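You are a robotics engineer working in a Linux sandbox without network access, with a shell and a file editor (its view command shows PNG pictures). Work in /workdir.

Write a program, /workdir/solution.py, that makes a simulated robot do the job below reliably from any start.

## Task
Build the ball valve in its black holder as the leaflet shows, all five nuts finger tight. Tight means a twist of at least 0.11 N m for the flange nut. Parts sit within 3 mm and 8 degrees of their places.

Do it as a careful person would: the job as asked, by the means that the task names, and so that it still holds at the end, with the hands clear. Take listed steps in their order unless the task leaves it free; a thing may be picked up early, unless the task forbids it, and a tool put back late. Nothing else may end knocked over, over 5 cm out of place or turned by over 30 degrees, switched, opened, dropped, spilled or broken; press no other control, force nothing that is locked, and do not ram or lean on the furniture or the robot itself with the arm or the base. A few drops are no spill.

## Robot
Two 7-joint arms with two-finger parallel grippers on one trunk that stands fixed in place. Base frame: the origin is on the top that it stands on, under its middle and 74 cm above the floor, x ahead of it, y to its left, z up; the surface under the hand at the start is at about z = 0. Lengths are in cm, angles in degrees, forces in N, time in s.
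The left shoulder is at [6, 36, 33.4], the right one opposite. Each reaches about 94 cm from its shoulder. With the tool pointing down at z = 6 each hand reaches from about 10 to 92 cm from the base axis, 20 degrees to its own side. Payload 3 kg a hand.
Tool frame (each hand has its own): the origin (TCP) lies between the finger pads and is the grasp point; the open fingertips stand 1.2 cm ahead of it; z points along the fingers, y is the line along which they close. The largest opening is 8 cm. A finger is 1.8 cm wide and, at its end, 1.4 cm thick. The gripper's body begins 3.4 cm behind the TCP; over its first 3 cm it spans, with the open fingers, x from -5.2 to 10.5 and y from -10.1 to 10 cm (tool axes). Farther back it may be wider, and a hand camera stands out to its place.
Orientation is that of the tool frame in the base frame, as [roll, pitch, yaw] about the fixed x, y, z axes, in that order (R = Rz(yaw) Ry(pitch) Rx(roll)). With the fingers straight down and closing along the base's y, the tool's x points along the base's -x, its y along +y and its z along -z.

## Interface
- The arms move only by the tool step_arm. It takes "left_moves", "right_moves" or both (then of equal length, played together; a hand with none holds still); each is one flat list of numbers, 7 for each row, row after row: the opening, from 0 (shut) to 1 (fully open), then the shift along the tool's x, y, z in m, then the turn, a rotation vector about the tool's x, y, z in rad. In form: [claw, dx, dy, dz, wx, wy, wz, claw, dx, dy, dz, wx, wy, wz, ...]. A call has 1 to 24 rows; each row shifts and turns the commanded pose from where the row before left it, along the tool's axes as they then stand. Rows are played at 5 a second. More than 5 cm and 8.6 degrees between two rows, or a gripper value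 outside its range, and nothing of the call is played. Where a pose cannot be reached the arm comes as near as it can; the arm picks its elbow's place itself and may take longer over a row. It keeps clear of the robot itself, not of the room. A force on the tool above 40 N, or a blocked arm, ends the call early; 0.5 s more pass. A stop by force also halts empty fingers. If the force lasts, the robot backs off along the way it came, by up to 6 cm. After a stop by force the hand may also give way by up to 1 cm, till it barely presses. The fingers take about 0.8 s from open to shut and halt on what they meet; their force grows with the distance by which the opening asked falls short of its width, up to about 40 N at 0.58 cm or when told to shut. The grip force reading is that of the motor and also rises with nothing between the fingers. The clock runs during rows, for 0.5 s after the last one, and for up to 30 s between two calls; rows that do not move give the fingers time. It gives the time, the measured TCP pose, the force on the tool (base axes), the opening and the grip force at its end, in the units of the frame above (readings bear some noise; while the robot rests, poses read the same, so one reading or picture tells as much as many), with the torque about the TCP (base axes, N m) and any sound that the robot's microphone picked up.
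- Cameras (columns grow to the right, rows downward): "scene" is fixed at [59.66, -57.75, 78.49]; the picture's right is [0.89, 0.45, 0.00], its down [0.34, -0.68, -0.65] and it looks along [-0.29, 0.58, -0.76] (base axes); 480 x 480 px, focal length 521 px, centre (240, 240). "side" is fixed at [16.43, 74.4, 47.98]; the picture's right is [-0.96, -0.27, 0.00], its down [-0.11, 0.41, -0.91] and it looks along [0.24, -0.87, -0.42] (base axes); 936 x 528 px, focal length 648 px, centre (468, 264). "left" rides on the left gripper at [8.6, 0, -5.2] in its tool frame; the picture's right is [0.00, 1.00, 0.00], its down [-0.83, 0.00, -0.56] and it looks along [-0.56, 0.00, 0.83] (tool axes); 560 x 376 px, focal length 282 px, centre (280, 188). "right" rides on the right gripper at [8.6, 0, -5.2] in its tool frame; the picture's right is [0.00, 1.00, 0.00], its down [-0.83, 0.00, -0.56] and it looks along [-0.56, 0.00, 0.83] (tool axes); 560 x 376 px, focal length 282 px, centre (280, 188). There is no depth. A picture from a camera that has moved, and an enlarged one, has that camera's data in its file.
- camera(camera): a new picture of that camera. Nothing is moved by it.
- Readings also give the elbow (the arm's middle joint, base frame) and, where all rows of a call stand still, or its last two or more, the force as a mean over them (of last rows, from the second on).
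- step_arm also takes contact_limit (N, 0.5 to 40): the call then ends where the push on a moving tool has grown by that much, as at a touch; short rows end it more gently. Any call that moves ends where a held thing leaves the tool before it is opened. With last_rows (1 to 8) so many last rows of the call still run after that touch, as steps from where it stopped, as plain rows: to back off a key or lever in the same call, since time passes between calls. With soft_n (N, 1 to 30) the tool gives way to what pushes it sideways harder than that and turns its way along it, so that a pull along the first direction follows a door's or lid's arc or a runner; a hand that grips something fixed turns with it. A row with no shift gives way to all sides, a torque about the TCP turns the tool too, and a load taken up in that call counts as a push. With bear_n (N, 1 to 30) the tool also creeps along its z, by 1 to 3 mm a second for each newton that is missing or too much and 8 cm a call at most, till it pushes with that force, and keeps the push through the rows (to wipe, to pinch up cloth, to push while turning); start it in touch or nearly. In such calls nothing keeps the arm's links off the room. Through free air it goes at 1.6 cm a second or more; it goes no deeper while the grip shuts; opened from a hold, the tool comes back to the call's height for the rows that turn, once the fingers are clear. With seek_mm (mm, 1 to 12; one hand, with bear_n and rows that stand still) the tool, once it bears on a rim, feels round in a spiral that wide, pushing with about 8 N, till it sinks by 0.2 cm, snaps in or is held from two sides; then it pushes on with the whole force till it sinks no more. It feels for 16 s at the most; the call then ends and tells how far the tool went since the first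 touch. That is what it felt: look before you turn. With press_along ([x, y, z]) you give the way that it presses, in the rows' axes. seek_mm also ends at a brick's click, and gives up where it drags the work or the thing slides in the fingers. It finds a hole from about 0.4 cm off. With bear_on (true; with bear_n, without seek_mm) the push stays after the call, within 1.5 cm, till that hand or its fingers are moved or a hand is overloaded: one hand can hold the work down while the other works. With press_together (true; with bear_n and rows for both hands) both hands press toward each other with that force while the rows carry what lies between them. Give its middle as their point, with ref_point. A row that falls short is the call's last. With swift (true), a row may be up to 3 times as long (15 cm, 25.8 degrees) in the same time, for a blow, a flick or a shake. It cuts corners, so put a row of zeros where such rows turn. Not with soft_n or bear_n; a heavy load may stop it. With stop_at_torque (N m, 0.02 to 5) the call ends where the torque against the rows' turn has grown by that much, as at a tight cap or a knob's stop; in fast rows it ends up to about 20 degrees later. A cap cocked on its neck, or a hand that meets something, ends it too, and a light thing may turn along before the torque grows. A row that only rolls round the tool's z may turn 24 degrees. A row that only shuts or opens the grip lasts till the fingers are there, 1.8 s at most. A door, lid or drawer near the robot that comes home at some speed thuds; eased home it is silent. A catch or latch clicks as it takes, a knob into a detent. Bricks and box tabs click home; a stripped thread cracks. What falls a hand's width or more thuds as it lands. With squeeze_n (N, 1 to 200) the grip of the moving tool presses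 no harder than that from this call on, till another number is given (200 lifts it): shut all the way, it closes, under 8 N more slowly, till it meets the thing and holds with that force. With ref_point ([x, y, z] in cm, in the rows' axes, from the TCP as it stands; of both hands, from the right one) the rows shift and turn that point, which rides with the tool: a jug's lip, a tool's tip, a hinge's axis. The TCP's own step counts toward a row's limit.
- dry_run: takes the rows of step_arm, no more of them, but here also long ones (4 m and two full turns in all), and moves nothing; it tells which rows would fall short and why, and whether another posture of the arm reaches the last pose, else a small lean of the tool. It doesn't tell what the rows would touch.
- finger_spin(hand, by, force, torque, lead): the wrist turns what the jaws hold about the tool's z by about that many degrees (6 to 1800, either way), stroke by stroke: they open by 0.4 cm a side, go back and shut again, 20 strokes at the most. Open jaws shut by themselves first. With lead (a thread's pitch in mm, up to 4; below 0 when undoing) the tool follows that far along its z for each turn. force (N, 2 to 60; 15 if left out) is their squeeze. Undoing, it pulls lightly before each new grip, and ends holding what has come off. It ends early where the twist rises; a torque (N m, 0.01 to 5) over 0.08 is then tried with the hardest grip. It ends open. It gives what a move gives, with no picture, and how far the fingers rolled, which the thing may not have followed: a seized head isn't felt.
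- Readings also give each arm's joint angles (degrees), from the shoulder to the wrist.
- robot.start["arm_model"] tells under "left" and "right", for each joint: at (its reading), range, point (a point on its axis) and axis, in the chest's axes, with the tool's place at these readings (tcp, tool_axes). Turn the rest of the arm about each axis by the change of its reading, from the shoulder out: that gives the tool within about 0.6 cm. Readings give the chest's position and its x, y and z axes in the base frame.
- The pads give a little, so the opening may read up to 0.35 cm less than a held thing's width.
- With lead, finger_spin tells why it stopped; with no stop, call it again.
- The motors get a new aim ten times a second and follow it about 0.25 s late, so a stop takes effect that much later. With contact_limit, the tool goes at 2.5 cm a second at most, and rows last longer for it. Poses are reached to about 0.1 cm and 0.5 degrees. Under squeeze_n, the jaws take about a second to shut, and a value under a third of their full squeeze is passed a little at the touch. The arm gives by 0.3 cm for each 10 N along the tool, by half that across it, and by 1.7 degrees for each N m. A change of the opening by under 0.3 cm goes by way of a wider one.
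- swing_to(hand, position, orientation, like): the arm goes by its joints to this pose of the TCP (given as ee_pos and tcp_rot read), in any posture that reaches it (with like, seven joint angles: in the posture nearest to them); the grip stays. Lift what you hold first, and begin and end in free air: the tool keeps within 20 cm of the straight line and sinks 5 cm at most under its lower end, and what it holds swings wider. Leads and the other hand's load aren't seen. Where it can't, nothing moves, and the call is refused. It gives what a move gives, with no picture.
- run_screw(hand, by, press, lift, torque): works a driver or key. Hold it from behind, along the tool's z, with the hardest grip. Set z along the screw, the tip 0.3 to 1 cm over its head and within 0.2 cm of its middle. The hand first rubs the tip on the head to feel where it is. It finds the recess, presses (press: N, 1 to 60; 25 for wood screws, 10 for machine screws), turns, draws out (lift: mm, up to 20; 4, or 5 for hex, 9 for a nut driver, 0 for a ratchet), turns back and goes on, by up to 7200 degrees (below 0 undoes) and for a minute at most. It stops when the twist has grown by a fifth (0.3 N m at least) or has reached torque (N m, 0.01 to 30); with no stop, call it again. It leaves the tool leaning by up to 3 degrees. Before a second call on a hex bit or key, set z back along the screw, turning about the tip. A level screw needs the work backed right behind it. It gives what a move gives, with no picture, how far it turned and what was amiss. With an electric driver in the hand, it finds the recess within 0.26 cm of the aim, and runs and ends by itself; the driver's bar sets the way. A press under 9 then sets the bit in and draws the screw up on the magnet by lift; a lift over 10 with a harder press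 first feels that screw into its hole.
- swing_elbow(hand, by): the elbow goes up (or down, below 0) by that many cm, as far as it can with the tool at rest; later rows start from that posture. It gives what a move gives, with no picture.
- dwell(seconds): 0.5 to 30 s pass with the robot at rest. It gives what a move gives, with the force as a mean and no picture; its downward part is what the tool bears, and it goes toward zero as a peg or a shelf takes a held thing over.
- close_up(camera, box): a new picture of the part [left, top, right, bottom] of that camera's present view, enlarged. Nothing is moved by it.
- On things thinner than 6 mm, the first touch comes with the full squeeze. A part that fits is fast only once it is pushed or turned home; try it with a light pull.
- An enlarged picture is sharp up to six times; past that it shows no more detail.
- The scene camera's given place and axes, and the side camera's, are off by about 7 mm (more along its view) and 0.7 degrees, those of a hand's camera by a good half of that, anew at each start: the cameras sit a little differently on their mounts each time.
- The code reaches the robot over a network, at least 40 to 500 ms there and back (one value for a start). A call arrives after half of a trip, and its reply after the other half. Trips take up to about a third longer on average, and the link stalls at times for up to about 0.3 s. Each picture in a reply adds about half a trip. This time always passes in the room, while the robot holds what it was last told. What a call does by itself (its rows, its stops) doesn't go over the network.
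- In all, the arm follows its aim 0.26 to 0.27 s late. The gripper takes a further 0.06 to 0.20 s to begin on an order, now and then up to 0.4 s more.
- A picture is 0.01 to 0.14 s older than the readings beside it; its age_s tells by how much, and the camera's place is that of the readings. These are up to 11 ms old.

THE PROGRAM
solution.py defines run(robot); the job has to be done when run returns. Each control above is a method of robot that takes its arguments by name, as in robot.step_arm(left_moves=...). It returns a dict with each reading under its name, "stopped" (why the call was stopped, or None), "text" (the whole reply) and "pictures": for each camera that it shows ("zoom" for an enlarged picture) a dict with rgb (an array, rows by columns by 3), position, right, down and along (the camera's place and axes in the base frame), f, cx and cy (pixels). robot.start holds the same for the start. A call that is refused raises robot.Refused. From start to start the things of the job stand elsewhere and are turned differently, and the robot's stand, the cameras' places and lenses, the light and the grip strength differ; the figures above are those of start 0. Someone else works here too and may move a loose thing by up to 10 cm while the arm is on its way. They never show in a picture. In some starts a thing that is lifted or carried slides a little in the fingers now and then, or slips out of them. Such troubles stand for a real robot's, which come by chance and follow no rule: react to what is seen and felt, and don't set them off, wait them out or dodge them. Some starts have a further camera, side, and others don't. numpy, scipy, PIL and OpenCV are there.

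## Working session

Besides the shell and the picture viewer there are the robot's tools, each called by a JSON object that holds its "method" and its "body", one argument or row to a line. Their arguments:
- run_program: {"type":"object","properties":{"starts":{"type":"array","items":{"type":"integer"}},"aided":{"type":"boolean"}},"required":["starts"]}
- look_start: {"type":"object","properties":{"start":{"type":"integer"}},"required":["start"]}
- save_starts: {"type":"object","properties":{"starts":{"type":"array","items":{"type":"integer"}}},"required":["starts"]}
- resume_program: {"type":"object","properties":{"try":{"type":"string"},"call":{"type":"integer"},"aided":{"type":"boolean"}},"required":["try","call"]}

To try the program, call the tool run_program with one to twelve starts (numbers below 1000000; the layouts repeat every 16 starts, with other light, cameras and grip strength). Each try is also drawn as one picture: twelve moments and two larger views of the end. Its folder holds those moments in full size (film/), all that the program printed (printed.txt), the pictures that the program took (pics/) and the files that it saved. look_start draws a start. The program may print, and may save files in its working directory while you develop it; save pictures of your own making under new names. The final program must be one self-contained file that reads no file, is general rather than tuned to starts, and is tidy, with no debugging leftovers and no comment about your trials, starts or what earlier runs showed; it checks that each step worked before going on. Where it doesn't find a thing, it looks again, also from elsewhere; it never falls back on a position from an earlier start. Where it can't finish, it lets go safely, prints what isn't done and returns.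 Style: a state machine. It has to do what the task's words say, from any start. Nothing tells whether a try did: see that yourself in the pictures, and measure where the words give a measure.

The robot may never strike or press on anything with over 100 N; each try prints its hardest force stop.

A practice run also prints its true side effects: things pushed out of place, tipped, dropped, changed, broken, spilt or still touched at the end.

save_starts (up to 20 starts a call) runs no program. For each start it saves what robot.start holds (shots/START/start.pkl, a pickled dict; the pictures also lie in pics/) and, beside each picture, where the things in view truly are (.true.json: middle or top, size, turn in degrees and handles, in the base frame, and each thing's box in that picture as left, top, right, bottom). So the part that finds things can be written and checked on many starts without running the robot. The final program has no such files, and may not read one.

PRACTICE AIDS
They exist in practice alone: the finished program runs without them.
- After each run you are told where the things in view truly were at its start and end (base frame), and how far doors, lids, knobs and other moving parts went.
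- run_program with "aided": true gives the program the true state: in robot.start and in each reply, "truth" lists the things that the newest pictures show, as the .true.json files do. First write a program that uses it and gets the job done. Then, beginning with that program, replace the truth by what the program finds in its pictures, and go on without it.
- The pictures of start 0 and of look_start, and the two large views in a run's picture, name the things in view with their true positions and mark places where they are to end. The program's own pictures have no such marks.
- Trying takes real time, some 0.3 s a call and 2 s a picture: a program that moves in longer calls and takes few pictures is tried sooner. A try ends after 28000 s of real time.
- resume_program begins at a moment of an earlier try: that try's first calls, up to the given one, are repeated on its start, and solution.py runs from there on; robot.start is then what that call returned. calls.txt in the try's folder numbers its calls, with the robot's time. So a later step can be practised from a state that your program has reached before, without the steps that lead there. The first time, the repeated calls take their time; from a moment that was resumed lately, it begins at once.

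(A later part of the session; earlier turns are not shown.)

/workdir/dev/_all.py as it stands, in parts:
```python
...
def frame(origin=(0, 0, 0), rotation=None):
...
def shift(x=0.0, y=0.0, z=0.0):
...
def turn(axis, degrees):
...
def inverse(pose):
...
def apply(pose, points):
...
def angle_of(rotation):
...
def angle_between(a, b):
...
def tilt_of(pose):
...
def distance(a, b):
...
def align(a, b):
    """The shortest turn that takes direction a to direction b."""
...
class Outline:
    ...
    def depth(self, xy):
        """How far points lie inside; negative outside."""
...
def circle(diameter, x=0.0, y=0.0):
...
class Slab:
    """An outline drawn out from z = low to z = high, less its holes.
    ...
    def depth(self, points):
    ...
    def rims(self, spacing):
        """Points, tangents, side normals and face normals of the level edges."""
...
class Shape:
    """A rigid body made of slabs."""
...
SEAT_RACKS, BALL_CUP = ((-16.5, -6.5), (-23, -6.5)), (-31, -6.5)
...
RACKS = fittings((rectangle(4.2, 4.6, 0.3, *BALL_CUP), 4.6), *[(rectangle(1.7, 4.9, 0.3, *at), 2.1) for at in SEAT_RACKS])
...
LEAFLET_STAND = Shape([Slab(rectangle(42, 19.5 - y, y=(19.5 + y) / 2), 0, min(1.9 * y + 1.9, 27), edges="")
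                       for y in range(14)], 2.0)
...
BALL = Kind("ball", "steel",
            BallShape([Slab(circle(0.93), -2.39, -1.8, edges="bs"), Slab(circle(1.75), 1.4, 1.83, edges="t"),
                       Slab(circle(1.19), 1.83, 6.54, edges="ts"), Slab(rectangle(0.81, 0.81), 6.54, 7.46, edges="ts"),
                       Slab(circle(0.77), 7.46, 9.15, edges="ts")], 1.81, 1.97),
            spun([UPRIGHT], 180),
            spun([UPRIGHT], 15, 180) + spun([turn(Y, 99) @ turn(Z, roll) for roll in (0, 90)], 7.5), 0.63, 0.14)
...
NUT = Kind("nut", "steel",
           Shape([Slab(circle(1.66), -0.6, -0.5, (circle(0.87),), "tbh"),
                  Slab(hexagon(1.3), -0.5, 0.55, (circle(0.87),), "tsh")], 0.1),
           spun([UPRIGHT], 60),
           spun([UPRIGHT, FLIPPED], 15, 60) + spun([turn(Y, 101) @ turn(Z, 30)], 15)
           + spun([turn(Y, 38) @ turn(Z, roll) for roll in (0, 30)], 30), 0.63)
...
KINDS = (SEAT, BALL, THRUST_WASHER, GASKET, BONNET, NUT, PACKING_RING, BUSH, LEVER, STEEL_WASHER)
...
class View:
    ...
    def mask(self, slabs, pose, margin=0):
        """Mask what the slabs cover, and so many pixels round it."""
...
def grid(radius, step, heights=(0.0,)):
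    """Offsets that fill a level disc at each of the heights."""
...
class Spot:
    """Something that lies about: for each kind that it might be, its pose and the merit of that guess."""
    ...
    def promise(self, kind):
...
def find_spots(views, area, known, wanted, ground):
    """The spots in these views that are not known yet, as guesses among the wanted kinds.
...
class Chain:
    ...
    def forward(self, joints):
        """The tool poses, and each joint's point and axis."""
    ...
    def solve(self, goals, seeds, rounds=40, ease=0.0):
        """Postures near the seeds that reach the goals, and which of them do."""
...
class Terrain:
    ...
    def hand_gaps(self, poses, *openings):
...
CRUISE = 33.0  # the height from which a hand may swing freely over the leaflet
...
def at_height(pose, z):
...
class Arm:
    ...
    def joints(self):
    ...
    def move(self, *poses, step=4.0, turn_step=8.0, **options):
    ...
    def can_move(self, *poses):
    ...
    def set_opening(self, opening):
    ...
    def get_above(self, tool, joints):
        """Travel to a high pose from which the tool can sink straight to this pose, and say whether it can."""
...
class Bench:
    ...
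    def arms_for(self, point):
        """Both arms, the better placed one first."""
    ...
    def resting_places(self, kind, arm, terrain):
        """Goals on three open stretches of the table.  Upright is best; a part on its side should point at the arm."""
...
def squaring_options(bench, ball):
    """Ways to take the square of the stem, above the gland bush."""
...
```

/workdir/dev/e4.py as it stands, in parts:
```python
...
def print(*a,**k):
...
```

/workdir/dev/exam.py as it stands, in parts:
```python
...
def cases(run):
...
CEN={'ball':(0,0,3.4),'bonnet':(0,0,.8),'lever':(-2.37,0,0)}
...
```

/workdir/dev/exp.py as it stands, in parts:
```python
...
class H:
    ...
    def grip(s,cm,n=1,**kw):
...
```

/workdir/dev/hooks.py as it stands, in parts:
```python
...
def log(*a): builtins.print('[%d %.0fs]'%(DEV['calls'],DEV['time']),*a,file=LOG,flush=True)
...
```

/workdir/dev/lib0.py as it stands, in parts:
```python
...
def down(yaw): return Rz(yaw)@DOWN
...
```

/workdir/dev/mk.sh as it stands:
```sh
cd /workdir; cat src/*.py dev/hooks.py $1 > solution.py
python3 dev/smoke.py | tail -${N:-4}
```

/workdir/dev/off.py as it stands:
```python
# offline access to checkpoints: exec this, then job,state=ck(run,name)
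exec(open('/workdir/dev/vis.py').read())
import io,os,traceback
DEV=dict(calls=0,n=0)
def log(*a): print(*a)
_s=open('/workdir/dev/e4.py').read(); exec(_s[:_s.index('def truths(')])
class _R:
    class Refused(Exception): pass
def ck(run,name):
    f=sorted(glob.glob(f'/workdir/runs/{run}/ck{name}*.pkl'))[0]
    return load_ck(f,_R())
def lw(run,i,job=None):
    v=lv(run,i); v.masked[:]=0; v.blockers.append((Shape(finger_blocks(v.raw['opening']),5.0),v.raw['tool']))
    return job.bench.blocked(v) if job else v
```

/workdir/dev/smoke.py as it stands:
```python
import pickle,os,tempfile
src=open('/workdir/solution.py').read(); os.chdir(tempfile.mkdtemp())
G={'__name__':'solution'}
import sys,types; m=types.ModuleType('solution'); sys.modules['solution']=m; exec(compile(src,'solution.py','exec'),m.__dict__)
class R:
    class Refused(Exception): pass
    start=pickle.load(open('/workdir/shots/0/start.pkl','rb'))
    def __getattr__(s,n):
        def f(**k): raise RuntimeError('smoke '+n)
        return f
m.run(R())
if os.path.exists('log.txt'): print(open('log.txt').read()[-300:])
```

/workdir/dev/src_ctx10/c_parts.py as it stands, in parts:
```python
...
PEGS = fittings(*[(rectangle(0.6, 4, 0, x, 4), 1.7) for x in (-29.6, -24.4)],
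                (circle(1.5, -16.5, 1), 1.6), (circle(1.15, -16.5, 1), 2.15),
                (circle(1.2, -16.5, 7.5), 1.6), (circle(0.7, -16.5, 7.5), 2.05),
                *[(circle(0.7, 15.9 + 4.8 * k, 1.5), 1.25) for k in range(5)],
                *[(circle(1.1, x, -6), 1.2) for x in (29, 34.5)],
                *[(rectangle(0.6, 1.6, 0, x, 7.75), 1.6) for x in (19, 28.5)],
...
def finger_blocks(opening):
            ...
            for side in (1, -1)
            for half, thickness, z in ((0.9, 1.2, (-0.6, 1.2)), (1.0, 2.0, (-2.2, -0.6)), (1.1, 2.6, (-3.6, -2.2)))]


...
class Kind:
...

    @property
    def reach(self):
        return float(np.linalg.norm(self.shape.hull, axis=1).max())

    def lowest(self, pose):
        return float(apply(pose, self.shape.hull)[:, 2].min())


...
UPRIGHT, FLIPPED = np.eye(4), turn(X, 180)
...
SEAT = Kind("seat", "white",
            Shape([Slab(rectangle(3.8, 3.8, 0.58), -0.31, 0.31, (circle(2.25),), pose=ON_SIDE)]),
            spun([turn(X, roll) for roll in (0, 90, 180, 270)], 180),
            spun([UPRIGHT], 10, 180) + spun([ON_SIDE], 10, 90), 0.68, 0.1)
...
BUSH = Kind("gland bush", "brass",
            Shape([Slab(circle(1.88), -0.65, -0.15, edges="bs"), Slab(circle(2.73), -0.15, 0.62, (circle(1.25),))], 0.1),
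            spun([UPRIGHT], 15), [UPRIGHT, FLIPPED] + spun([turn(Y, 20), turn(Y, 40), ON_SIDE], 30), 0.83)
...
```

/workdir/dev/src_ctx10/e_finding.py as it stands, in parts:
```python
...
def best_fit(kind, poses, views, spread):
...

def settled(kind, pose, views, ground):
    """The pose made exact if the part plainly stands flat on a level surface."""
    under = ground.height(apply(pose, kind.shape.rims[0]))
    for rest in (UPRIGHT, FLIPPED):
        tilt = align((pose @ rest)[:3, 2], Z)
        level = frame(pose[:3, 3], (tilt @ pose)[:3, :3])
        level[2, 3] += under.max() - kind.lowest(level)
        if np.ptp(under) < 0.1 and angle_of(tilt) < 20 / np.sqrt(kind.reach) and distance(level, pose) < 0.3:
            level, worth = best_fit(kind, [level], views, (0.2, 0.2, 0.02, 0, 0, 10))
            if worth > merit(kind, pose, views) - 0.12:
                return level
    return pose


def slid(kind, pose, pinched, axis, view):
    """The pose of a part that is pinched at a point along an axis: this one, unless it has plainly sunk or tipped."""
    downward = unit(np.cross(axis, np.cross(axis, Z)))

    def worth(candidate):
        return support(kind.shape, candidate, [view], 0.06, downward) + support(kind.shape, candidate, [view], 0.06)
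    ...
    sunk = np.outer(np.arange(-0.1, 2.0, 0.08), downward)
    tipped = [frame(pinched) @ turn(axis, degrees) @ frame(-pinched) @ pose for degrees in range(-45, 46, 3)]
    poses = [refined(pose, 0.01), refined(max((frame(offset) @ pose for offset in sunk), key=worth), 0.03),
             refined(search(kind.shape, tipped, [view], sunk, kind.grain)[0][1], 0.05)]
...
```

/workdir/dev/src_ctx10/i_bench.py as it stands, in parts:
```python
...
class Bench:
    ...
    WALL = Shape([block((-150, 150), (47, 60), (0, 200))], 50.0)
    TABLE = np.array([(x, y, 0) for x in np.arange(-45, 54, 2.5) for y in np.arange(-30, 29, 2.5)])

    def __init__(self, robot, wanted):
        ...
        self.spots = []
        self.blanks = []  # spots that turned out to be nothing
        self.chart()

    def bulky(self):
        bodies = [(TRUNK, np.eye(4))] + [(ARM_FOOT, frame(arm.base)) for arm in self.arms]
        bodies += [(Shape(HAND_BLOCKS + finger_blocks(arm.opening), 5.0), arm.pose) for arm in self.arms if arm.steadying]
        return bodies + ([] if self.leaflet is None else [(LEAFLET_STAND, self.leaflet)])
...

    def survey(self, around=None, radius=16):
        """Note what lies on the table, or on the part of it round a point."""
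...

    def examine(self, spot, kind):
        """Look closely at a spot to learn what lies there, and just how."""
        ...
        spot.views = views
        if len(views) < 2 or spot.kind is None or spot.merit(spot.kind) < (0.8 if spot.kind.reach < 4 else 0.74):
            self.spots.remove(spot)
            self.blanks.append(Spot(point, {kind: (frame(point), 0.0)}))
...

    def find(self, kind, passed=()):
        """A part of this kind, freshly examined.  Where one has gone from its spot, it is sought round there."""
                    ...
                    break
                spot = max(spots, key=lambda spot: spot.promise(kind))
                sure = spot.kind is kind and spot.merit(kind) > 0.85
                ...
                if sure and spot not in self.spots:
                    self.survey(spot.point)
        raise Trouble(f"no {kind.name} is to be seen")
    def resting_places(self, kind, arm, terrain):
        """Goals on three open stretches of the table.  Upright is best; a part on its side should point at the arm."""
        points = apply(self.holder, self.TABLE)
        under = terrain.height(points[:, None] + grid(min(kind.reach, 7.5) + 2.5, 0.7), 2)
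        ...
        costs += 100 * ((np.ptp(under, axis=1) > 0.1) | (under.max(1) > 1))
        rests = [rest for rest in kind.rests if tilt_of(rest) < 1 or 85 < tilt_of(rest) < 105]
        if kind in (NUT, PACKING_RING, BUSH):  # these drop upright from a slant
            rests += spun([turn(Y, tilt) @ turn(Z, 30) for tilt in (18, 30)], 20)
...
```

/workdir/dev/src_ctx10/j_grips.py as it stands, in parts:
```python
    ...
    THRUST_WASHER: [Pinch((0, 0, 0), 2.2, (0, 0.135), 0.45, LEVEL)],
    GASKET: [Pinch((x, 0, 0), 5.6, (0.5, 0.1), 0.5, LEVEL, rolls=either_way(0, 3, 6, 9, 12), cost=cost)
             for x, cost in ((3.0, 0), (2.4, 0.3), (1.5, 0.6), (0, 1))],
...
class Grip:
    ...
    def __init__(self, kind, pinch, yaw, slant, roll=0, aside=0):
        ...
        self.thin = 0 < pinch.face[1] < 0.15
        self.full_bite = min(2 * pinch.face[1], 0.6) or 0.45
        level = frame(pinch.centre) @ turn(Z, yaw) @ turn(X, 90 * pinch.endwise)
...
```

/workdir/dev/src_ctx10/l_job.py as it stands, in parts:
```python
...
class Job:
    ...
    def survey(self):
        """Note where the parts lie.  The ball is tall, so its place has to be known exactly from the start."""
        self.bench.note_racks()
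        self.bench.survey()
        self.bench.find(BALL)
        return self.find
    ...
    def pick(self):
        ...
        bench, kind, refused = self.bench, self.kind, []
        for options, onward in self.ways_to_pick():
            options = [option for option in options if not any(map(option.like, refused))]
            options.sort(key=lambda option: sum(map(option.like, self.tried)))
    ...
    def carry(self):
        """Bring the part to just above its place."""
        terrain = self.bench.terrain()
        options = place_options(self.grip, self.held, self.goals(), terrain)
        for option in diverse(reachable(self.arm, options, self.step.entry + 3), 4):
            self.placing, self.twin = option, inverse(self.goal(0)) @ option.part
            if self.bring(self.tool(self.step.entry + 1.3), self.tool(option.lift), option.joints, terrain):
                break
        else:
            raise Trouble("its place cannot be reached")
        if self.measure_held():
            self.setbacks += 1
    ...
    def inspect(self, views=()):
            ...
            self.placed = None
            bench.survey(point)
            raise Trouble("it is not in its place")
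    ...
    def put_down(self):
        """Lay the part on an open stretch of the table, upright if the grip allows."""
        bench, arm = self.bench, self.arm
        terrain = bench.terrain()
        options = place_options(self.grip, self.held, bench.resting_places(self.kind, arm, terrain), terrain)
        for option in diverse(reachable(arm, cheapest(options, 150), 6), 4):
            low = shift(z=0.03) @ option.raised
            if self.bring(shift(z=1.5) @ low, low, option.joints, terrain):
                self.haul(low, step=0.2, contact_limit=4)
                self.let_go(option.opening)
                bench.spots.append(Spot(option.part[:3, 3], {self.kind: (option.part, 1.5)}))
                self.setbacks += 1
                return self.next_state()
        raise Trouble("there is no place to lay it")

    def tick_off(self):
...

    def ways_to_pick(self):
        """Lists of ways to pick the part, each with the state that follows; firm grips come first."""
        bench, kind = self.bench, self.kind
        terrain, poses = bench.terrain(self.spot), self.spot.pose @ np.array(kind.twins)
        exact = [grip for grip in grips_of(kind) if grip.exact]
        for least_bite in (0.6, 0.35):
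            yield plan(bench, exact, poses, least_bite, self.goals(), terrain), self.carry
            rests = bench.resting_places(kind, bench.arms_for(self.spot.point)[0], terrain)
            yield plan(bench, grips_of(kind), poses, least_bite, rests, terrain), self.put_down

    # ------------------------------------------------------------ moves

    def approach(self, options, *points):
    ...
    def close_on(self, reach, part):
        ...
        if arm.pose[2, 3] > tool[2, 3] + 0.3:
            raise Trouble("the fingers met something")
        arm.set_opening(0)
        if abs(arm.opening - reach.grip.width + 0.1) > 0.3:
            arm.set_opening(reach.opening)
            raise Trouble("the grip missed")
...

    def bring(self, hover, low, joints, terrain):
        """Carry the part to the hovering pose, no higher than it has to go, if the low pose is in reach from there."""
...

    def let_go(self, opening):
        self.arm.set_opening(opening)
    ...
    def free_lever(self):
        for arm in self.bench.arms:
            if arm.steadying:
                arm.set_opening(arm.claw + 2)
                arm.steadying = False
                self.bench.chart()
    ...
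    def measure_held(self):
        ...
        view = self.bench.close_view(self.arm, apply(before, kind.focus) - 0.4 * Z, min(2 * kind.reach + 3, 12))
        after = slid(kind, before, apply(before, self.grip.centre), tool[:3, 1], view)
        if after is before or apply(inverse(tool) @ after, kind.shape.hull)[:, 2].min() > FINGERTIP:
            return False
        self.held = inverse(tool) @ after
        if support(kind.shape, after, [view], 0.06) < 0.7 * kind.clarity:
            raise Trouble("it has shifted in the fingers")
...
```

```bash
cd /workdir; python3 - <<'E'
from dev.sub import sub
sub('src/c_parts.py','((0.9, 1.2, (-0.6, 1.2)), (1.0, 2.0, (-2.2, -0.6)), (1.1, 2.6, (-3.6, -2.2)))]','((0.9, 1.48, (-0.6, 1.2)), (1.0, 2.1, (-1.4, -0.6)), (1.1, 2.65, (-3.6, -1.4)))]')
sub('src/c_parts.py','''    def lowest(self, pose):''','''    @property
    def stable(self):
        """The attitudes in which it rests on a level surface."""
        return [rest for rest in self.rests if not 1 < tilt_of(rest) < 85]

    def lowest(self, pose):''')
sub('src/c_parts.py','''Shape([Slab(circle(1.88), -0.65, -0.15, edges="bs"), Slab(circle(2.73), -0.15, 0.62, (circle(1.25),))], 0.1),''',
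'''Shape([Slab(circle(1.88), -0.65, -0.15, (circle(1.25),), "bs"),
                   Slab(circle(2.73), -0.15, 0.62, (circle(1.25),))], 0.1),''')
s=open('src/e_finding.py').read()
a=s.index('def settled('); b=s.index('def slid(')
s=s[:a]+'''def settled(kind, pose, views, ground):
    """The pose made exact if the part plainly rests on a level surface, or at least reaches down to one."""
    under = ground.height(apply(pose, kind.shape.rims[0]))
    floor = min(np.unique(under), key=lambda z: abs(z - kind.lowest(pose)))
    needed = merit(kind, pose, views) - 0.12
    if kind.reach < 3 and np.ptp(np.minimum(under, 0.8)) < 0.1:  # small parts leave much doubt as to their height
        needed = min(needed, 0.76)
    up = max(((rest @ twin)[2, :3] for rest in kind.stable for twin in kind.twins), key=lambda up: up @ pose[2, :3])
    for tilt in (align(pose[:3, :3] @ up, Z), UPRIGHT):
        resting = frame(pose[:3, 3], (tilt @ pose)[:3, :3])
        resting[2, 3] += floor - kind.lowest(resting)
        if angle_of(tilt) < 20 / np.sqrt(kind.reach) and distance(resting, pose) < 0.3:
            resting, worth = best_fit(kind, [resting], views, (0.2, 0.2, 0.02, 0, 0, 10))
            if worth > needed:
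                return resting
    return pose


'''+s[b:]
open('src/e_finding.py','w').write(s)
sub('src/e_finding.py','''    tipped = [frame(pinched) @ turn(axis, degrees) @ frame(-pinched) @ pose for degrees in range(-45, 46, 3)]
''','''    swings = [0] if kind is SEAT else range(-45, 46, 3)  # a seat is seen edge-on and looks the same however it tips
    tipped = [frame(pinched) @ turn(axis, degrees) @ frame(-pinched) @ pose for degrees in swings]
''')
sub('src/i_bench.py','''        rests = [rest for rest in kind.rests if tilt_of(rest) < 1 or 85 < tilt_of(rest) < 105]
''','''        rests = [rest for rest in kind.stable if tilt_of(rest) < 105]
''')
sub('src/j_grips.py','self.full_bite = min(2 * pinch.face[1], 0.6) or 0.45','self.full_bite = np.clip(2 * pinch.face[1], 0.35, 0.6) if pinch.face[1] else 0.45')
sub('src/j_grips.py','rolls=either_way(0, 3, 6, 9, 12)','rolls=either_way(0, 3, 6, 8, 10.5)')
sub('src/l_job.py','''            raise Trouble("the fingers met something")
        arm.set_opening(0)''','''            raise Trouble("the fingers met something")
        if reach.grip.thin and reach.lift:  # the tips have to brush what the part lies on
            arm.move(shift(z=-0.15) @ arm.aim)
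        arm.set_opening(0)''')
E
cat > dev/t2.py <<'E'
exec(open('/workdir/dev/exam.py').read().split("if __name__")[0])
for run in sys.argv[1:]:
    o=[]
    for j,K,V,p,t in cases(run):
        g=j.bench.ground; P,w=locate(K,V,p,.5,g,True); S=settled(K,P,V,g)
        e=lambda P:(apply(P,CEN.get(K.name,(0,0,0)))-t['centre']).round(2)
        pg=PEGS.depth(apply(inverse(j.bench.holder)@S,K.shape.rims[0])).max()
        print(run[9:],K.name[:6],'t%d'%t['tilt'],'est t%.0f>%.0f w%.2f'%(tilt_of(P),tilt_of(S),w),'z %.2f>%.2f xy %.2f'%(e(P)[2],e(S)[2],np.hypot(*e(S)[:2])),'' if S is not P else 'FREE','PEG %.2f'%pg if pg>0 else '',flush=True)
E
export OMP_NUM_THREADS=1; (python3 dev/t2.py 022_start1 022_start21 022_start22 022_start27 > /tmp/a.txt &  python3 dev/t2.py 022_start18 022_start26 022_start29 022_start31 > /tmp/b.txt; wait); cat /tmp/a.txt /tmp/b.txt | awk '{split($8,z,">"); if (z[2]>0.11||z[2]<-0.11||$10>0.12||/FREE|PEG/||$3!="t0") print}' | cut -c1-110; cat /tmp/a.txt /tmp/b.txt | wc -l
```

```text
1 thrust t0 est t2>0 w1.11 z -0.13>-0.09 xy 0.05  PEG 0.03
1 gasket t0 est t0>0 w1.14 z -0.04>-0.04 xy 0.04 FREE 
1 bonnet t9 est t10>10 w1.07 z -0.01>-0.01 xy 0.04  
1 packin t40 est t41>41 w1.03 z -0.09>-0.08 xy 0.07  
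1 lever t0 est t5>5 w1.23 z 0.06>0.06 xy 0.04 FREE 
1 steel  t0 est t2>0 w1.01 z -0.11>-0.03 xy 0.13  
1 steel  t0 est t2>0 w1.00 z -0.12>-0.01 xy 0.15  
21 ball t0 est t1>0 w0.99 z 0.01>-0.01 xy 0.14  
21 ball t0 est t1>0 w1.01 z -0.04>-0.01 xy 0.16  
21 thrust t0 est t6>0 w1.01 z -0.09>-0.09 xy 0.10  PEG 0.02
21 gasket t0 est t0>0 w1.13 z -0.10>-0.10 xy 0.16 FREE 
21 bonnet t5 est t5>5 w0.90 z -0.22>-0.15 xy 0.17  
21 nut t0 est t1>0 w1.12 z 0.11>0.01 xy 0.13  
21 nut t0 est t5>0 w1.18 z -0.13>-0.01 xy 0.14  
21 nut t101 est t98>101 w1.08 z -0.06>-0.07 xy 0.13  
21 nut t101 est t104>101 w0.99 z -0.03>-0.06 xy 0.10  
21 nut t101 est t105>101 w1.08 z -0.12>-0.06 xy 0.13  
21 packin t0 est t1>0 w0.87 z 0.02>0.00 xy 0.13  
21 gland  t0 est t2>0 w0.99 z 0.07>0.07 xy 0.14  
21 lever t0 est t1>0 w1.25 z -0.06>-0.04 xy 0.15  
21 steel  t0 est t4>0 w1.00 z -0.16>-0.03 xy 0.12  PEG 0.00
21 steel  t0 est t4>0 w1.01 z -0.16>-0.03 xy 0.13  PEG 0.01
21 steel  t0 est t2>0 w0.88 z -0.03>-0.00 xy 0.11  PEG 0.01
21 nut t101 est t108>101 w1.17 z -0.27>-0.09 xy 0.21  
21 nut t101 est t101>101 w1.15 z -0.20>-0.09 xy 0.16  
21 nut t101 est t102>101 w1.21 z -0.24>-0.08 xy 0.14  
21 nut t101 est t102>101 w1.20 z -0.25>-0.08 xy 0.14  
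21 nut t101 est t102>101 w1.26 z -0.26>-0.08 xy 0.14  
21 nut t101 est t102>101 w1.21 z -0.26>-0.08 xy 0.16  
21 nut t101 est t105>101 w1.13 z -0.29>-0.09 xy 0.07  
22 thrust t0 est t2>0 w1.17 z -0.14>-0.09 xy 0.04  PEG 0.03
22 gasket t11 est t11>11 w1.15 z -0.10>-0.09 xy 0.09  
22 gasket t11 est t10>10 w1.05 z -0.01>-0.07 xy 0.08  
22 gasket t11 est t9>9 w1.06 z 0.06>0.06 xy 0.03 FREE 
22 gasket t11 est t10>10 w1.10 z -0.02>-0.06 xy 0.04  
22 nut t41 est t44>44 w1.15 z -0.08>-0.03 xy 0.06  
22 nut t101 est t102>101 w1.02 z -0.09>-0.08 xy 0.06  
22 nut t101 est t107>101 w1.17 z -0.06>-0.08 xy 0.05  
22 lever t24 est t22>22 w1.15 z -0.04>-0.01 xy 0.05  
22 nut t36 est t38>38 w1.15 z -0.07>-0.03 xy 0.02  
27 ball t99 est t99>99 w0.87 z 0.06>0.04 xy 0.07  
27 ball t99 est t100>100 w0.78 z 0.09>0.13 xy 0.07  
27 ball t99 est t99>99 w0.78 z 0.02>0.08 xy 0.09  
27 thrust t0 est t5>0 w0.99 z -0.06>-0.07 xy 0.07  PEG 0.00
27 gasket t11 est t11>11 w1.09 z -0.09>-0.08 xy 0.02  
27 gasket t11 est t11>11 w1.05 z -0.02>-0.01 xy 0.05  
27 lever t7 est t7>7 w1.20 z -0.06>-0.06 xy 0.09 FREE 
18 thrust t0 est t4>0 w1.05 z -0.12>-0.07 xy 0.05  PEG 0.00
18 gasket t7 est t7>7 w1.13 z -0.01>-0.00 xy 0.08  
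18 bonnet t5 est t5>5 w0.95 z -0.03>-0.02 xy 0.08  
18 gland  t33 est t33>33 w0.97 z -0.06>-0.06 xy 0.11  
26 gasket t11 est t11>11 w1.15 z -0.11>-0.10 xy 0.06  
26 gasket t11 est t11>11 w1.12 z -0.18>-0.13 xy 0.05  
26 gasket t168 est t13>13 w1.10 z 0.07>0.06 xy 0.07  
29 gasket t8 est t8>8 w1.16 z -0.06>-0.04 xy 0.04  
29 nut t42 est t45>45 w1.11 z 0.09>0.02 xy 0.05  
31 seat t0 est t3>0 w1.19 z 0.13>0.00 xy 0.13  
31 seat t0 est t4>0 w1.15 z -0.13>-0.03 xy 0.13  
144
```

```bash
cd /workdir; python3 - <<'E'
from dev.sub import sub
# 5: low carry first
sub('src/l_job.py','''        options = place_options(self.grip, self.held, self.goals(), terrain)
        for option in diverse(reachable(self.arm, options, self.step.entry + 3), 4):
            self.placing, self.twin = option, inverse(self.goal(0)) @ option.part
            if self.bring(self.tool(self.step.entry + 1.3), self.tool(option.lift), option.joints, terrain):
                break
        else:
            raise Trouble("its place cannot be reached")
''','''        options = reachable(self.arm, place_options(self.grip, self.held, self.goals(), terrain), self.step.entry + 3)
        self.placing = self.bring(diverse(options, 4), self.goal(self.step.entry + 1.3) @ inverse(self.goal(0)), terrain)
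        if self.placing is None:
            raise Trouble("its place cannot be reached")
        self.twin = inverse(self.goal(0)) @ self.placing.part
''')
sub('src/l_job.py','''        for option in diverse(reachable(arm, cheapest(options, 150), 6), 4):
            low = shift(z=0.03) @ option.raised
            if self.bring(shift(z=1.5) @ low, low, option.joints, terrain):
                self.haul(low, step=0.2, contact_limit=4)
                self.let_go(option.opening)
                bench.spots.append(Spot(option.part[:3, 3], {self.kind: (option.part, 1.5)}))
                self.setbacks += 1
                return self.next_state()
        raise Trouble("there is no place to lay it")
''','''        option = self.bring(diverse(reachable(arm, cheapest(options, 150), 6), 6), shift(z=2), terrain)
        if option is None:
            raise Trouble("there is no place to lay it")
        self.haul(shift(z=0.03) @ option.raised, step=0.2, contact_limit=4)
        self.let_go(option.opening)
        bench.spots.append(Spot(option.part[:3, 3], {self.kind: (option.part, 1.5)}))
        self.setbacks += 1
        return self.next_state()
''')
s=open('src/l_job.py').read()
a=s.index('    def bring('); b=s.index('    def let_go(')
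s=s[:a]+'''    def bring(self, options, rise, terrain):
        """Carry the part to hover over the first of the options in reach, by a low way if any of them has one."""
        for low, option in itertools.product((True, False), options):
            hover = rise @ option.tool
            self.bench.use(self.arm, hover[:3, 3])
            if low:
                way = self.low_way(hover, option.joints, terrain)
                arrived = way[-1][2, 3] < 2 * CRUISE and self.arm.can_move(*way, option.raised) and not self.haul(*way)
            else:
                arrived = self.arm.get_above(option.raised, option.joints)
                self.check_grip()
            if arrived and not self.haul(hover):
                return option
        return None

    def low_way(self, goal, joints, terrain):
        """Poses that lead to above the goal, no higher than they have to be."""
        arm = self.arm
        way = arm.chain.forward(np.linspace(arm.joints, arm.chain.solve(goal[None], joints[None])[0][0], 61))[0]
        way[0], way[-1] = arm.aim, goal
        load = apply(self.held, np.vstack([self.kind.shape.hull, self.kind.shape.rims[0]]))
        gaps = np.minimum(terrain.hand_gaps(way, self.grip.width), terrain.gaps(way, load))[:, 2]
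        needed = ndimage.maximum_filter1d(way[:, 2, 3] - gaps + max(2, 0.4 * self.kind.reach), 9)  # long parts may swing
        needed[0], needed[-1] = max(needed[0], way[0, 2, 3]), max(needed[-1], goal[2, 3])
        return [at_height(pose, z) for pose, z in zip(way[::4], np.maximum.accumulate(needed)[::4])]

'''+s[b:]
open('src/l_job.py','w').write(s)
sub('src/j_grips.py','''        return self.arm is other.arm and angle_between(self.tool[:3, 2], other.tool[:3, 2]) < 15 \\
            and angle_of(inverse(self.tool) @ other.tool) < 50''','''        return self.arm is other.arm and angle_between(self.tool[:3, 2], other.tool[:3, 2]) < 15 \\
            and angle_of(inverse(self.tool) @ other.tool) < 50 and distance(self.tool, other.tool) < 8''')
# 6
sub('src/l_job.py','''            if arm.steadying:
                arm.set_opening(arm.claw + 2)''','''            if arm.steadying:
                self.bench.use(arm, arm.pose[:3, 3])
                arm.set_opening(arm.claw + 2)''')
# 10
sub('src/l_job.py','''        after = slid(kind, before, apply(before, self.grip.centre), tool[:3, 1], view)
        if after is before or''','''        after = slid(kind, before, apply(before, self.grip.centre), tool[:3, 1], view)
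        if kind is BALL:  # its cup hides which way its bore runs
            worths = [best_fit(kind, [after @ turn(Z, yaw)], [view], (0.05, 0.05, 0.05, 1, 1, 3))[1] for yaw in (0, 90)]
            after = after @ turn(Z, 90) if worths[1] > max(worths[0] + 0.04, 0.7) else after
        if after is before or''')
# 7, 8, 9
s=open('src/i_bench.py').read()
a=s.index('    def survey('); b=s.index('    def examine(')
s=s[:a]+'''    def survey(self, area, kinds=KINDS):
        """Note what lies on the part of the table that these points cover."""
        area = area[apply(inverse(self.holder), area)[:, 1] < 39]
        views = self.sweep(area)
        for view in views:
            view.mask(LEAFLET_STAND.solids, self.leaflet, 8)
            for shape, pose in [(RACKS, self.holder)] + self.assembly():
                view.mask(shape.solids, pose, 2)
        self.spots = [spot for spot in self.spots if np.linalg.norm(area - spot.point, axis=1).min() > 4]
        for kind, (x, y) in zip((SEAT, SEAT, BALL), (*SEAT_RACKS, BALL_CUP)):  # these places are worth a close look
            pose = self.holder @ shift(x, y, 0.8 - kind.lowest(UPRIGHT))
            if kind in self.wanted and np.linalg.norm(area - pose[:3, 3], axis=1).min() <= 4:
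                self.spots.append(Spot(pose[:3, 3], {kind: (pose, 0.8)}))
                for view in views if kind is SEAT else ():
                    view.mask(kind.shape.solids, pose, 2)
        wanted = [kind for kind in kinds if kind in self.wanted]
        self.spots += find_spots(views, area, self.spots + self.blanks, wanted, self.ground)
        pegs = apply(self.holder, PEGS.rims[0])
        for spot in self.spots:
            if not spot.views and np.linalg.norm((pegs - spot.point)[:, :2], axis=1).min() < 1:
                spot.guesses = {kind: (pose, worth - 0.15) for kind, (pose, worth) in spot.guesses.items()}

    def survey_round(self, point):
        self.survey(point * [1, 1, 0] + grid(16, 2.5))

    def table(self, margin=0.0):
        """Points that cover the part of the table where things lie."""
        spans = (np.arange(low - margin, high + margin, 2.5) for low, high in ((-45, 54), (-30, 29)))
        return apply(self.holder, list(itertools.product(*spans, [0])))

'''+s[b:]
open('src/i_bench.py','w').write(s)
sub('src/i_bench.py','''    TABLE = np.array([(x, y, 0) for x in np.arange(-45, 54, 2.5) for y in np.arange(-30, 29, 2.5)])
''','')
sub('src/i_bench.py','points = apply(self.holder, self.TABLE)','points = self.table()')
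sub('src/i_bench.py','''        self.blanks = []
        for surveys in range(3):
            if surveys:
                self.note_racks()
                self.survey()
''','''        def urgency(spot):
            return spot.promise(kind) + 0.03 * max(15 - np.linalg.norm(spot.point - under_lever), 0) * (kind is NUT)

        self.blanks, under_lever = [], apply(self.holder, 8 * X)  # a nut there is out of reach once the lever is on
        for margin in (None, 0, 10):
            if margin is not None:
                self.survey(self.table(margin))
''')
sub('src/i_bench.py','spot = max(spots, key=lambda spot: spot.promise(kind))','spot = max(spots, key=urgency)')
sub('src/i_bench.py','self.survey(spot.point)','self.survey_round(spot.point)')
sub('src/i_bench.py','''        if len(views) < 2 or spot.kind is None or spot.merit(spot.kind) < (0.8 if spot.kind.reach < 4 else 0.74):
''','''        if len(views) < 2 or not self.plausible(spot):
''')
sub('src/i_bench.py','''    def find(self, kind, passed=()):''','''    def plausible(self, spot):
        """Whether the close views bear out a part at the spot, which is not merely one of the trays' pegs."""
        kind = spot.kind
        if kind is None or spot.merit(kind) < (0.8 if kind.reach < 4 else 0.74):
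            return False
        return kind.reach > 3 or PEGS.depth(apply(inverse(self.holder) @ spot.pose, kind.shape.rims[0])).max() < 0.2

    def find(self, kind, passed=()):''')
sub('src/l_job.py','''        self.bench.note_racks()
        self.bench.survey()
''','''        self.bench.survey(self.bench.table(), [kind for kind in KINDS if kind is not SEAT])
''')
s=open('src/l_job.py').read(); s=s.replace('bench.survey(point)','bench.survey_round(point)'); open('src/l_job.py','w').write(s)
E
grep -n "survey\|TABLE\|note_racks" src/*.py dev/plan4.py dev/surv.py dev/smoke.py dev/e4.py | cut -c1-170
```

```text
src/i_bench.py:178:    def survey(self, area, kinds=KINDS):
src/i_bench.py:200:    def survey_round(self, point):
src/i_bench.py:201:        self.survey(point * [1, 1, 0] + grid(16, 2.5))
src/i_bench.py:248:                self.survey(self.table(margin))
src/i_bench.py:260:                    self.survey_round(spot.point)
src/l_job.py:97:        return self.survey
src/l_job.py:99:    def survey(self):
src/l_job.py:101:        self.bench.survey(self.bench.table(), [kind for kind in KINDS if kind is not SEAT])
src/l_job.py:201:            bench.survey_round(point)
src/l_job.py:372:            self.bench.survey_round(point)
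dev/surv.py:5:    f=glob.glob(f'/workdir/runs/{run}/ck*_survey.pkl')[0]; j,_=load_ck(f,_R()); n=DEV['n']; b=j.bench; V=[]
dev/surv.py:21:    j,V=sweep_views(f'019_start{s}'); b=j.bench; b.sweep=lambda a:V; t=time.process_time(); b.note_racks(); b.survey(); score(j,s,time.process_time()-t); r
dev/e4.py:74:wrap_method(Bench,'survey',lambda b,r,pre,*a: log('  survey',a,' '.join('%s%.2f(%.0f,%.0f)'%(s.kind.name[:4],s.merit(s.kind),*apply(inverse(b.holder),s.point
```

```bash
cd /workdir; python3 - <<'E'
from dev.sub import sub
sub('dev/e4.py',"log('  survey',a,","log('  survey',len(a[0]),")
sub('dev/surv.py',"b.note_racks(); b.survey();","b.survey(b.table(),[k for k in KINDS if k is not SEAT]);")
E
cat dev/plan4.py; export OMP_NUM_THREADS=1; time (python3 dev/plan4.py 0 1 2 3 4 5 6 7 > /tmp/a.txt 2>&1 & python3 dev/plan4.py 8 9 10 11 12 13 14 15 > /tmp/b.txt 2>&1; wait); cat /tmp/a.txt /tmp/b.txt | cut -c1-330
```

```text
exec(open('/workdir/dev/plan2.py').read().split("if __name__")[0])
C=pickle.load(open('dev/cal012.pkl','rb'))
KK={'seat':SEAT,'ball':BALL,'thrust':THRUST_WASHER,'gasket':GASKET,'bonnet':BONNET,'nut':NUT,'ring':PACKING_RING,'bush':BUSH,'lever':LEVER,'steel':STEEL_WASHER}
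def real(s):
    j=setup(s); b=j.bench; M,H=C[s]; tr=pickle.load(open(f'runs/012_start{s}/truth.pkl','rb'))
    for k,t in enumerate(tr):
        F=sorted(glob.glob(f'runs/012_start{s}/part_*_{k}_?.pkl'))
        if len(F)<2 or not t['tilt']: continue
        V=[load(f) for f in F]
        for v in V: v.pose=v.reported@M[v.raw['hand']]; v.blockers=[(RACKS,H)]
        K=KK[F[0].split('_')[-3]]; sp=min([x for x in b.spots if x.kind is K],key=lambda x:np.linalg.norm(x.point-t['centre']))
        p=sp.point if not(K is BALL and t['tilt']>50) else np.array(t['centre'])+[-3.4,0,0]
        sp.guesses={K:locate(K,V,p,1.,b.ground)}; sp.point=sp.pose[:3,3]
    return j
def walk(j,s):
    b=j.bench; out=[]; t0=time.time(); b.calibrated=True
    while j.todo:
        K=j.kind; sp=[x for x in b.spots if x.kind is K]
        if K is LEVER: O=squaring_options(b,j.ball); out.append('square %d %s'%(len(O),O and '%.1f lift %.2f'%(O[0].cost,O[0].lift)))
        if sp:
            j.spot=sp=sp[0]; chain=[]
            for it in range(4):
                t1=time.time(); P=[]
                for n,(P,onward) in enumerate(j.ways_to_pick()):
                    if P: break
                if not P: chain.append('NONE %s'%apply(inverse(b.holder),sp.point).round()); break
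                p=P[0]
                if n or it or tilt_of(sp.pose)>2 or p.cost>2.5: chain.append('t%d w%d %d/%.1f%s l%d bite%.1f %.0fs'%(tilt_of(sp.pose),n,len(P),p.cost,p.arm.name[0],angle_between(p.tool[:3,2],-Z),p.grip.bite(p.held),time.time()-t1))
                if onward==j.carry: break
                T=b.terrain(sp); O=reachable(p.arm,cheapest(place_options(p.grip,p.held,b.resting_places(K,p.arm,T),T),150),6)
                if not O: chain.append('NOPLACE'); break
                Q=O[0].part; chain.append('>t%d drop%.1f at%s'%(tilt_of(Q),O[0].lift,apply(inverse(b.holder),Q[:3,3])[:2].round()))
                if 5<tilt_of(Q)<40: Q=align(Q[:3,2],Z)@frame(rotation=Q[:3,:3]); Q=shift(*O[0].part[:2,3],K.lowest(O[0].part)-K.lowest(Q))@Q
                sp.guesses={K:(Q,1.)}; sp.point=Q[:3,3]
            if chain: out.append(K.name[:4]+' '+' '.join(chain))
            b.spots.remove(sp)
        j.placed=j.goal(0)
        if K is NUT and j.step.on_stem:
            O=steadying_options(b,b.holder@lever_place(0,3.5)); out.append('steady '+str([(o.arm.name[0],int(round(angle_between(o.tool[:3,2],-Z))*np.sign(o.tool[2,0])),int(o.arm.chain.margin(o.joints)),round(o.grip.width,1)) for o in O[:2]]))
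        if K is NUT:
            O=spin_options(b,shift(z=.8)@j.placed,j.placed)
            if not O or O[0].cost>1.5: out.append('spin %d %s'%(len(O),O and round(O[0].cost,1)))
        j.tick_off()
    print(s,'%.0fs'%(time.time()-t0),' | '.join(out))
if __name__=='__main__':
    for s in [int(a) for a in sys.argv[1:]]: walk(real(s) if s in C else setup(s),s)
0 12s spin 2 1.7 | spin 2 1.7 | square 4 0.1 lift 0.02 | steady [('r', -58, 17, np.float64(1.9)), ('r', -49, 18, np.float64(1.9))]
1 15s spin 2 1.8 | spin 2 2.1 | spin 2 1.7 | nut t0 w2 1/3.7l l29 bite0.4 0s | spin 2 1.7 | pack t40 w0 2/2.6r l10 bite0.8 0s | square 4 0.3 lift 0.02 | nut t99 w1 6/7.2l l16 bite1.0 2s >t101 drop0.0 at[20. -8.] t101 w1 2/4.6l l18 bite0.9 3s >t29 drop0.6 at[-45.  -0.] t0 w0 6/1.3l l9 bite1.0 0s | steady [('r', -58, 27, np.float6
2 13s gask t6 w0 1/2.5r l2 bite0.9 1s | bonn t5 w0 6/1.0l l5 bite1.0 3s | spin 4 1.6 | spin 2 1.9 | glan t32 w0 4/1.4l l3 bite1.0 1s | square 4 0.2 lift 0.02 | steady [('r', -58, 36, np.float64(1.9)), ('r', -48, 32, np.float64(1.9))]
3 15s gask t0 w0 3/2.8r l3 bite0.8 2s | spin 2 1.7 | spin 2 2.1 | nut t101 w3 1/9.1l l31 bite0.4 1s >t101 drop0.0 at[-43.  20.] t101 w1 1/3.8l l18 bite0.9 3s >t29 drop0.6 at[-45.   5.] t0 w0 6/1.7l l19 bite1.0 1s | spin 2 1.6 | spin 2 1.8 | square 4 0.3 lift 0.02 | steady [('r', -58, 15, np.float64(1.9)), ('r', -49, 17, np.float
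4 12s spin 2 1.7 | spin 2 1.6 | spin 2 1.7 | square 4 0.2 lift 0.02 | steady [('r', -58, 21, np.float64(1.9)), ('r', -49, 23, np.float64(1.9))]
5 22s nut t101 w1 6/7.4l l31 bite0.9 2s >t101 drop0.0 at[-45.  12.] t101 w1 1/3.9l l18 bite0.9 2s >t29 drop0.6 at[-45.  -5.] t0 w0 6/1.8l l19 bite1.0 1s | spin 2 1.8 | spin 2 2.1 | spin 2 1.7 | spin 2 1.7 | square 4 0.3 lift 0.02 | stee t0 w2 3/3.5l l7 bite0.5 1s | nut t101 w1 2/4.4l l44 bite0.9 2s >t29 drop0.6 at[-45.  12.] t0 
6 19s gask t11 w0 2/4.2r l1 bite0.6 1s | nut t96 w1 5/10.1l l23 bite0.9 1s >t101 drop0.0 at[-45.   5.] t101 w1 6/7.8l l18 bite1.0 3s >t101 drop0.0 at[-42.  20.] t101 w1 1/3.9l l18 bite0.9 2s >t29 drop0.6 at[-45.   5.] t0 w0 6/1.6l l19 bite1.0 0s | spin 2 1.7 | spin 2 2.1 | nut t41 w0 3/3.5l l19 bite0.8 0s | spin 2 1.7 | nut t37 
7 11s spin 2 1.7 | spin 2 2.1 | spin 2 1.7 | spin 2 1.8 | square 4 0.4 lift 0.02 | steady [('r', -58, 15, np.float64(1.9)), ('r', -48, 17, np.float64(1.9))] | spin 4 1.6
8 14s nut t0 w2 4/2.0l l0 bite0.4 1s | spin 2 1.7 | spin 2 1.7 | square 4 0.1 lift 0.02 | steady [('r', -58, 17, np.float64(1.9)), ('r', -49, 18, np.float64(1.9))]
9 7s gask t0 w0 3/3.0l l19 bite0.9 1s | spin 2 1.7 | spin 2 1.6 | spin 2 1.7 | square 4 0.1 lift 0.02 | steady [('r', -58, 21, np.float64(1.9)), ('r', -49, 23, np.float64(1.9))]
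10 10s spin 2 1.8 | nut t0 w0 6/2.9l l29 bite1.0 1s | spin 2 1.8 | square 4 0.1 lift 0.02 | steady [('r', -58, 11, np.float64(3.0)), ('r', -58, 15, np.float64(3.8))]
11 16s ball t99 w1 5/7.6l l8 bite1.0 2s >t99 drop0.0 at[-30.  23.] t99 w1 4/7.2l l0 bite1.0 2s >t99 drop0.0 at[-30.  23.] t99 w1 4/7.2l l0 bite1.0 2s >t99 drop0.0 at[-30.  23.] t99 w1 4/7.2l l0 bite1.0 2s >t99 drop0.0 at[-30.  23.] | gask t11 w0 1/4.8r l1 bite0.6 1s | spin 2 1.7 | spin 2 1.7 | spin 2 1.7 | square 4 0.2 lift 0.02
12 10s spin 2 1.7 | spin 2 1.7 | spin 2 1.7 | glan t44 w0 2/2.0l l14 bite1.0 1s | square 4 0.2 lift 0.02 | steady [('r', -58, 21, np.float64(1.9)), ('r', -49, 23, np.float64(1.9))]
13 13s nut t42 w0 2/3.3r l19 bite0.7 0s | spin 2 2.1 | spin 2 1.6 | spin 1 2.2 | spin 2 1.7 | pack t0 w0 4/4.0r l29 bite0.7 1s | square 4 0.4 lift 0.02 | leve t0 w0 2/4.0r l29 bite0.9 0s | steady [('r', -58, 13, np.float64(1.9)), ('r', -69, 16, np.float64(1.9))] | spin 4 1.7
14 17s gask t0 w0 5/2.9l l19 bite1.0 1s | spin 2 1.8 | nut t0 w0 6/2.7r l20 bite1.0 0s | spin 2 2.1 | spin 2 1.7 | spin 2 1.7 | square 4 0.3 lift 0.02 | stee t0 w0 6/2.5l l0 bite0.8 1s | nut t101 w1 4/7.6l l31 bite0.9 1s >t101 drop0.0 at[20. -8.] t101 w1 2/4.6l l18 bite0.9 3s >t29 drop0.6 at[-45.  -5.] t0 w0 6/1.8l l19 bite1.0 1
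15 11s spin 4 1.6 | spin 2 1.9 | square 4 0.2 lift 0.02 | steady [('r', -58, 36, np.float64(1.9)), ('r', -49, 32, np.float64(1.9))]
real	2m4.182s
user	3m38.946s
sys	0m4.305s
```

```bash
cd /workdir; python3 - <<'E'
from dev.sub import sub
sub('src/l_job.py','''        for options, onward in self.ways_to_pick():
''','''        for options, onward in self.ways_to_pick(self.spot.pose, bench.terrain(self.spot)):
''')
sub('src/l_job.py','''    def ways_to_pick(self):
        """Lists of ways to pick the part, each with the state that follows; firm grips come first."""
        bench, kind = self.bench, self.kind
        terrain, poses = bench.terrain(self.spot), self.spot.pose @ np.array(kind.twins)
''','''    def ways_to_pick(self, part, terrain):
        """Lists of ways to pick the part, each with the state that follows; firm grips come first."""
        bench, kind = self.bench, self.kind
        poses = part @ np.array(kind.twins)
''')
sub('src/l_job.py','bench.arms_for(self.spot.point)[0], terrain)','bench.arms_for(part[:3, 3])[0], terrain)')
sub('src/l_job.py','''    # ------------------------------------------------------------ moves
''','''    def ways_to_lay(self, terrain):
        """Ways to lay the held part down.  If it has to lie on its side, it matters how it can be taken from there."""
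        def prospect(option):
            onward = (options[0].cost for options, _ in self.ways_to_pick(option.part, terrain) if options)
            return option.cost + (next(onward, 20) if tilt_of(option.part) > 60 else 0)

        options = place_options(self.grip, self.held, self.bench.resting_places(self.kind, self.arm, terrain), terrain)
        options = diverse(reachable(self.arm, cheapest(options, 150), 6), 6)
        return sorted(options, key=prospect) if options and tilt_of(options[0].part) > 60 else options

    # ------------------------------------------------------------ moves
''')
sub('src/l_job.py','''        bench, arm = self.bench, self.arm
        terrain = bench.terrain()
        options = place_options(self.grip, self.held, bench.resting_places(self.kind, arm, terrain), terrain)
        option = self.bring(diverse(reachable(arm, cheapest(options, 150), 6), 6), shift(z=2), terrain)
''','''        terrain = self.bench.terrain()
        option = self.bring(self.ways_to_lay(terrain), shift(z=2), terrain)
''')
sub('src/l_job.py','''        bench.spots.append(Spot(option.part[:3, 3], {self.kind: (option.part, 1.5)}))''','''        self.bench.spots.append(Spot(option.part[:3, 3], {self.kind: (option.part, 1.5)}))''')
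sub('dev/plan4.py','j.ways_to_pick()','j.ways_to_pick(sp.pose,b.terrain(sp))')
sub('dev/plan4.py',"O=reachable(p.arm,cheapest(place_options(p.grip,p.held,b.resting_places(K,p.arm,T),T),150),6)","j.arm,j.grip,j.held=p.arm,p.grip,p.held; t2=time.time(); O=j.ways_to_lay(T); j.held=None; chain.append('(%.0fs)'%(time.time()-t2))")
sub('dev/plan4.py',"if not O or O[0].cost>1.5: out.append","if not O or O[0].cost>2.3: out.append")
sub('dev/plan4.py',"out.append('steady '+","O or out.append('steady '+")
sub('dev/plan4.py',"O=squaring_options(b,j.ball); out.append(","O=squaring_options(b,j.ball); O or out.append(")
E
export OMP_NUM_THREADS=1; (python3 dev/plan4.py 11 1 3 > /tmp/a.txt 2>&1 & python3 dev/plan4.py 5 6 14 > /tmp/b.txt 2>&1; wait); cat /tmp/a.txt /tmp/b.txt | cut -c1-600
```

```text
11 20s ball t99 w1 5/7.6l l8 bite1.0 2s (5s) >t99 drop0.0 at[-30.  23.] t99 w0 3/3.0l l27 bite1.0 0s | gask t11 w0 1/4.8r l1 bite0.6 2s | leve t7 w0 3/2.0l l7 bite1.0 1s
1 34s nut t0 w2 1/3.7l l29 bite0.4 0s | pack t40 w0 2/2.6r l10 bite0.8 0s | nut t99 w1 6/7.2l l16 bite1.0 2s (17s) >t101 drop0.0 at[-45.  15.] t101 w1 1/3.8l l18 bite0.9 3s (0s) >t29 drop0.6 at[-45.  -0.] t0 w0 6/1.3l l9 bite1.0 0s
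3 35s gask t0 w0 3/2.8r l3 bite0.8 2s | nut t101 w3 1/9.1l l31 bite0.4 1s (19s) >t101 drop0.0 at[-43.  20.] t101 w1 1/3.8l l18 bite0.9 3s (0s) >t29 drop0.6 at[-45.   5.] t0 w0 6/1.7l l19 bite1.0 1s
5 41s nut t101 w1 6/7.4l l31 bite0.9 2s (14s) >t101 drop0.0 at[-45.  12.] t101 w1 1/3.7l l18 bite0.9 3s (0s) >t29 drop0.6 at[-45.  -5.] t0 w0 6/1.8l l19 bite1.0 1s | stee t0 w2 3/3.5l l7 bite0.5 1s | nut t101 w1 2/4.4l l44 bite0.9 2s (0s) >t29 drop0.6 at[-45.  12.] t0 w0 6/0.8l l0 bite1.0 0s
6 35s gask t11 w0 2/4.2r l1 bite0.6 1s | nut t96 w1 5/10.1l l23 bite0.9 1s (18s) >t101 drop0.0 at[-42.  20.] t101 w1 1/3.9l l19 bite0.9 3s (0s) >t29 drop0.6 at[-45.   5.] t0 w0 6/1.6l l19 bite1.0 1s | nut t41 w0 3/3.5l l19 bite0.8 0s | nut t37 w0 6/1.9l l9 bite1.0 0s | leve t21 w1 1/2.9l l9 bite0.6 1s (0s) >t0 drop0.5 at[-30.  23.] t0 w0 3/0.2l l0 bite1.0 0s
14 36s gask t0 w0 5/2.9l l19 bite1.0 1s | nut t0 w0 6/2.7r l20 bite1.0 0s | stee t0 w0 6/2.5l l0 bite0.8 1s | nut t101 w1 4/7.6l l31 bite0.9 1s (17s) >t101 drop0.0 at[-45.  12.] t101 w1 1/3.7l l18 bite0.9 3s (0s) >t29 drop0.6 at[-45.  -5.] t0 w0 6/1.8l l19 bite1.0 1s
```

```bash
cd /workdir; sh dev/mk.sh dev/e4.py; python3 dev/lint.py | tail
```

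```text
[7 0s] RECOVER seat cpu 1 real 0 rss 103
[7 0s]   PRINT left: 15 sim 0 cpu 1

unused globals []
unused methods []
unknown attrs []
long lines [758, 1422] 2457
```

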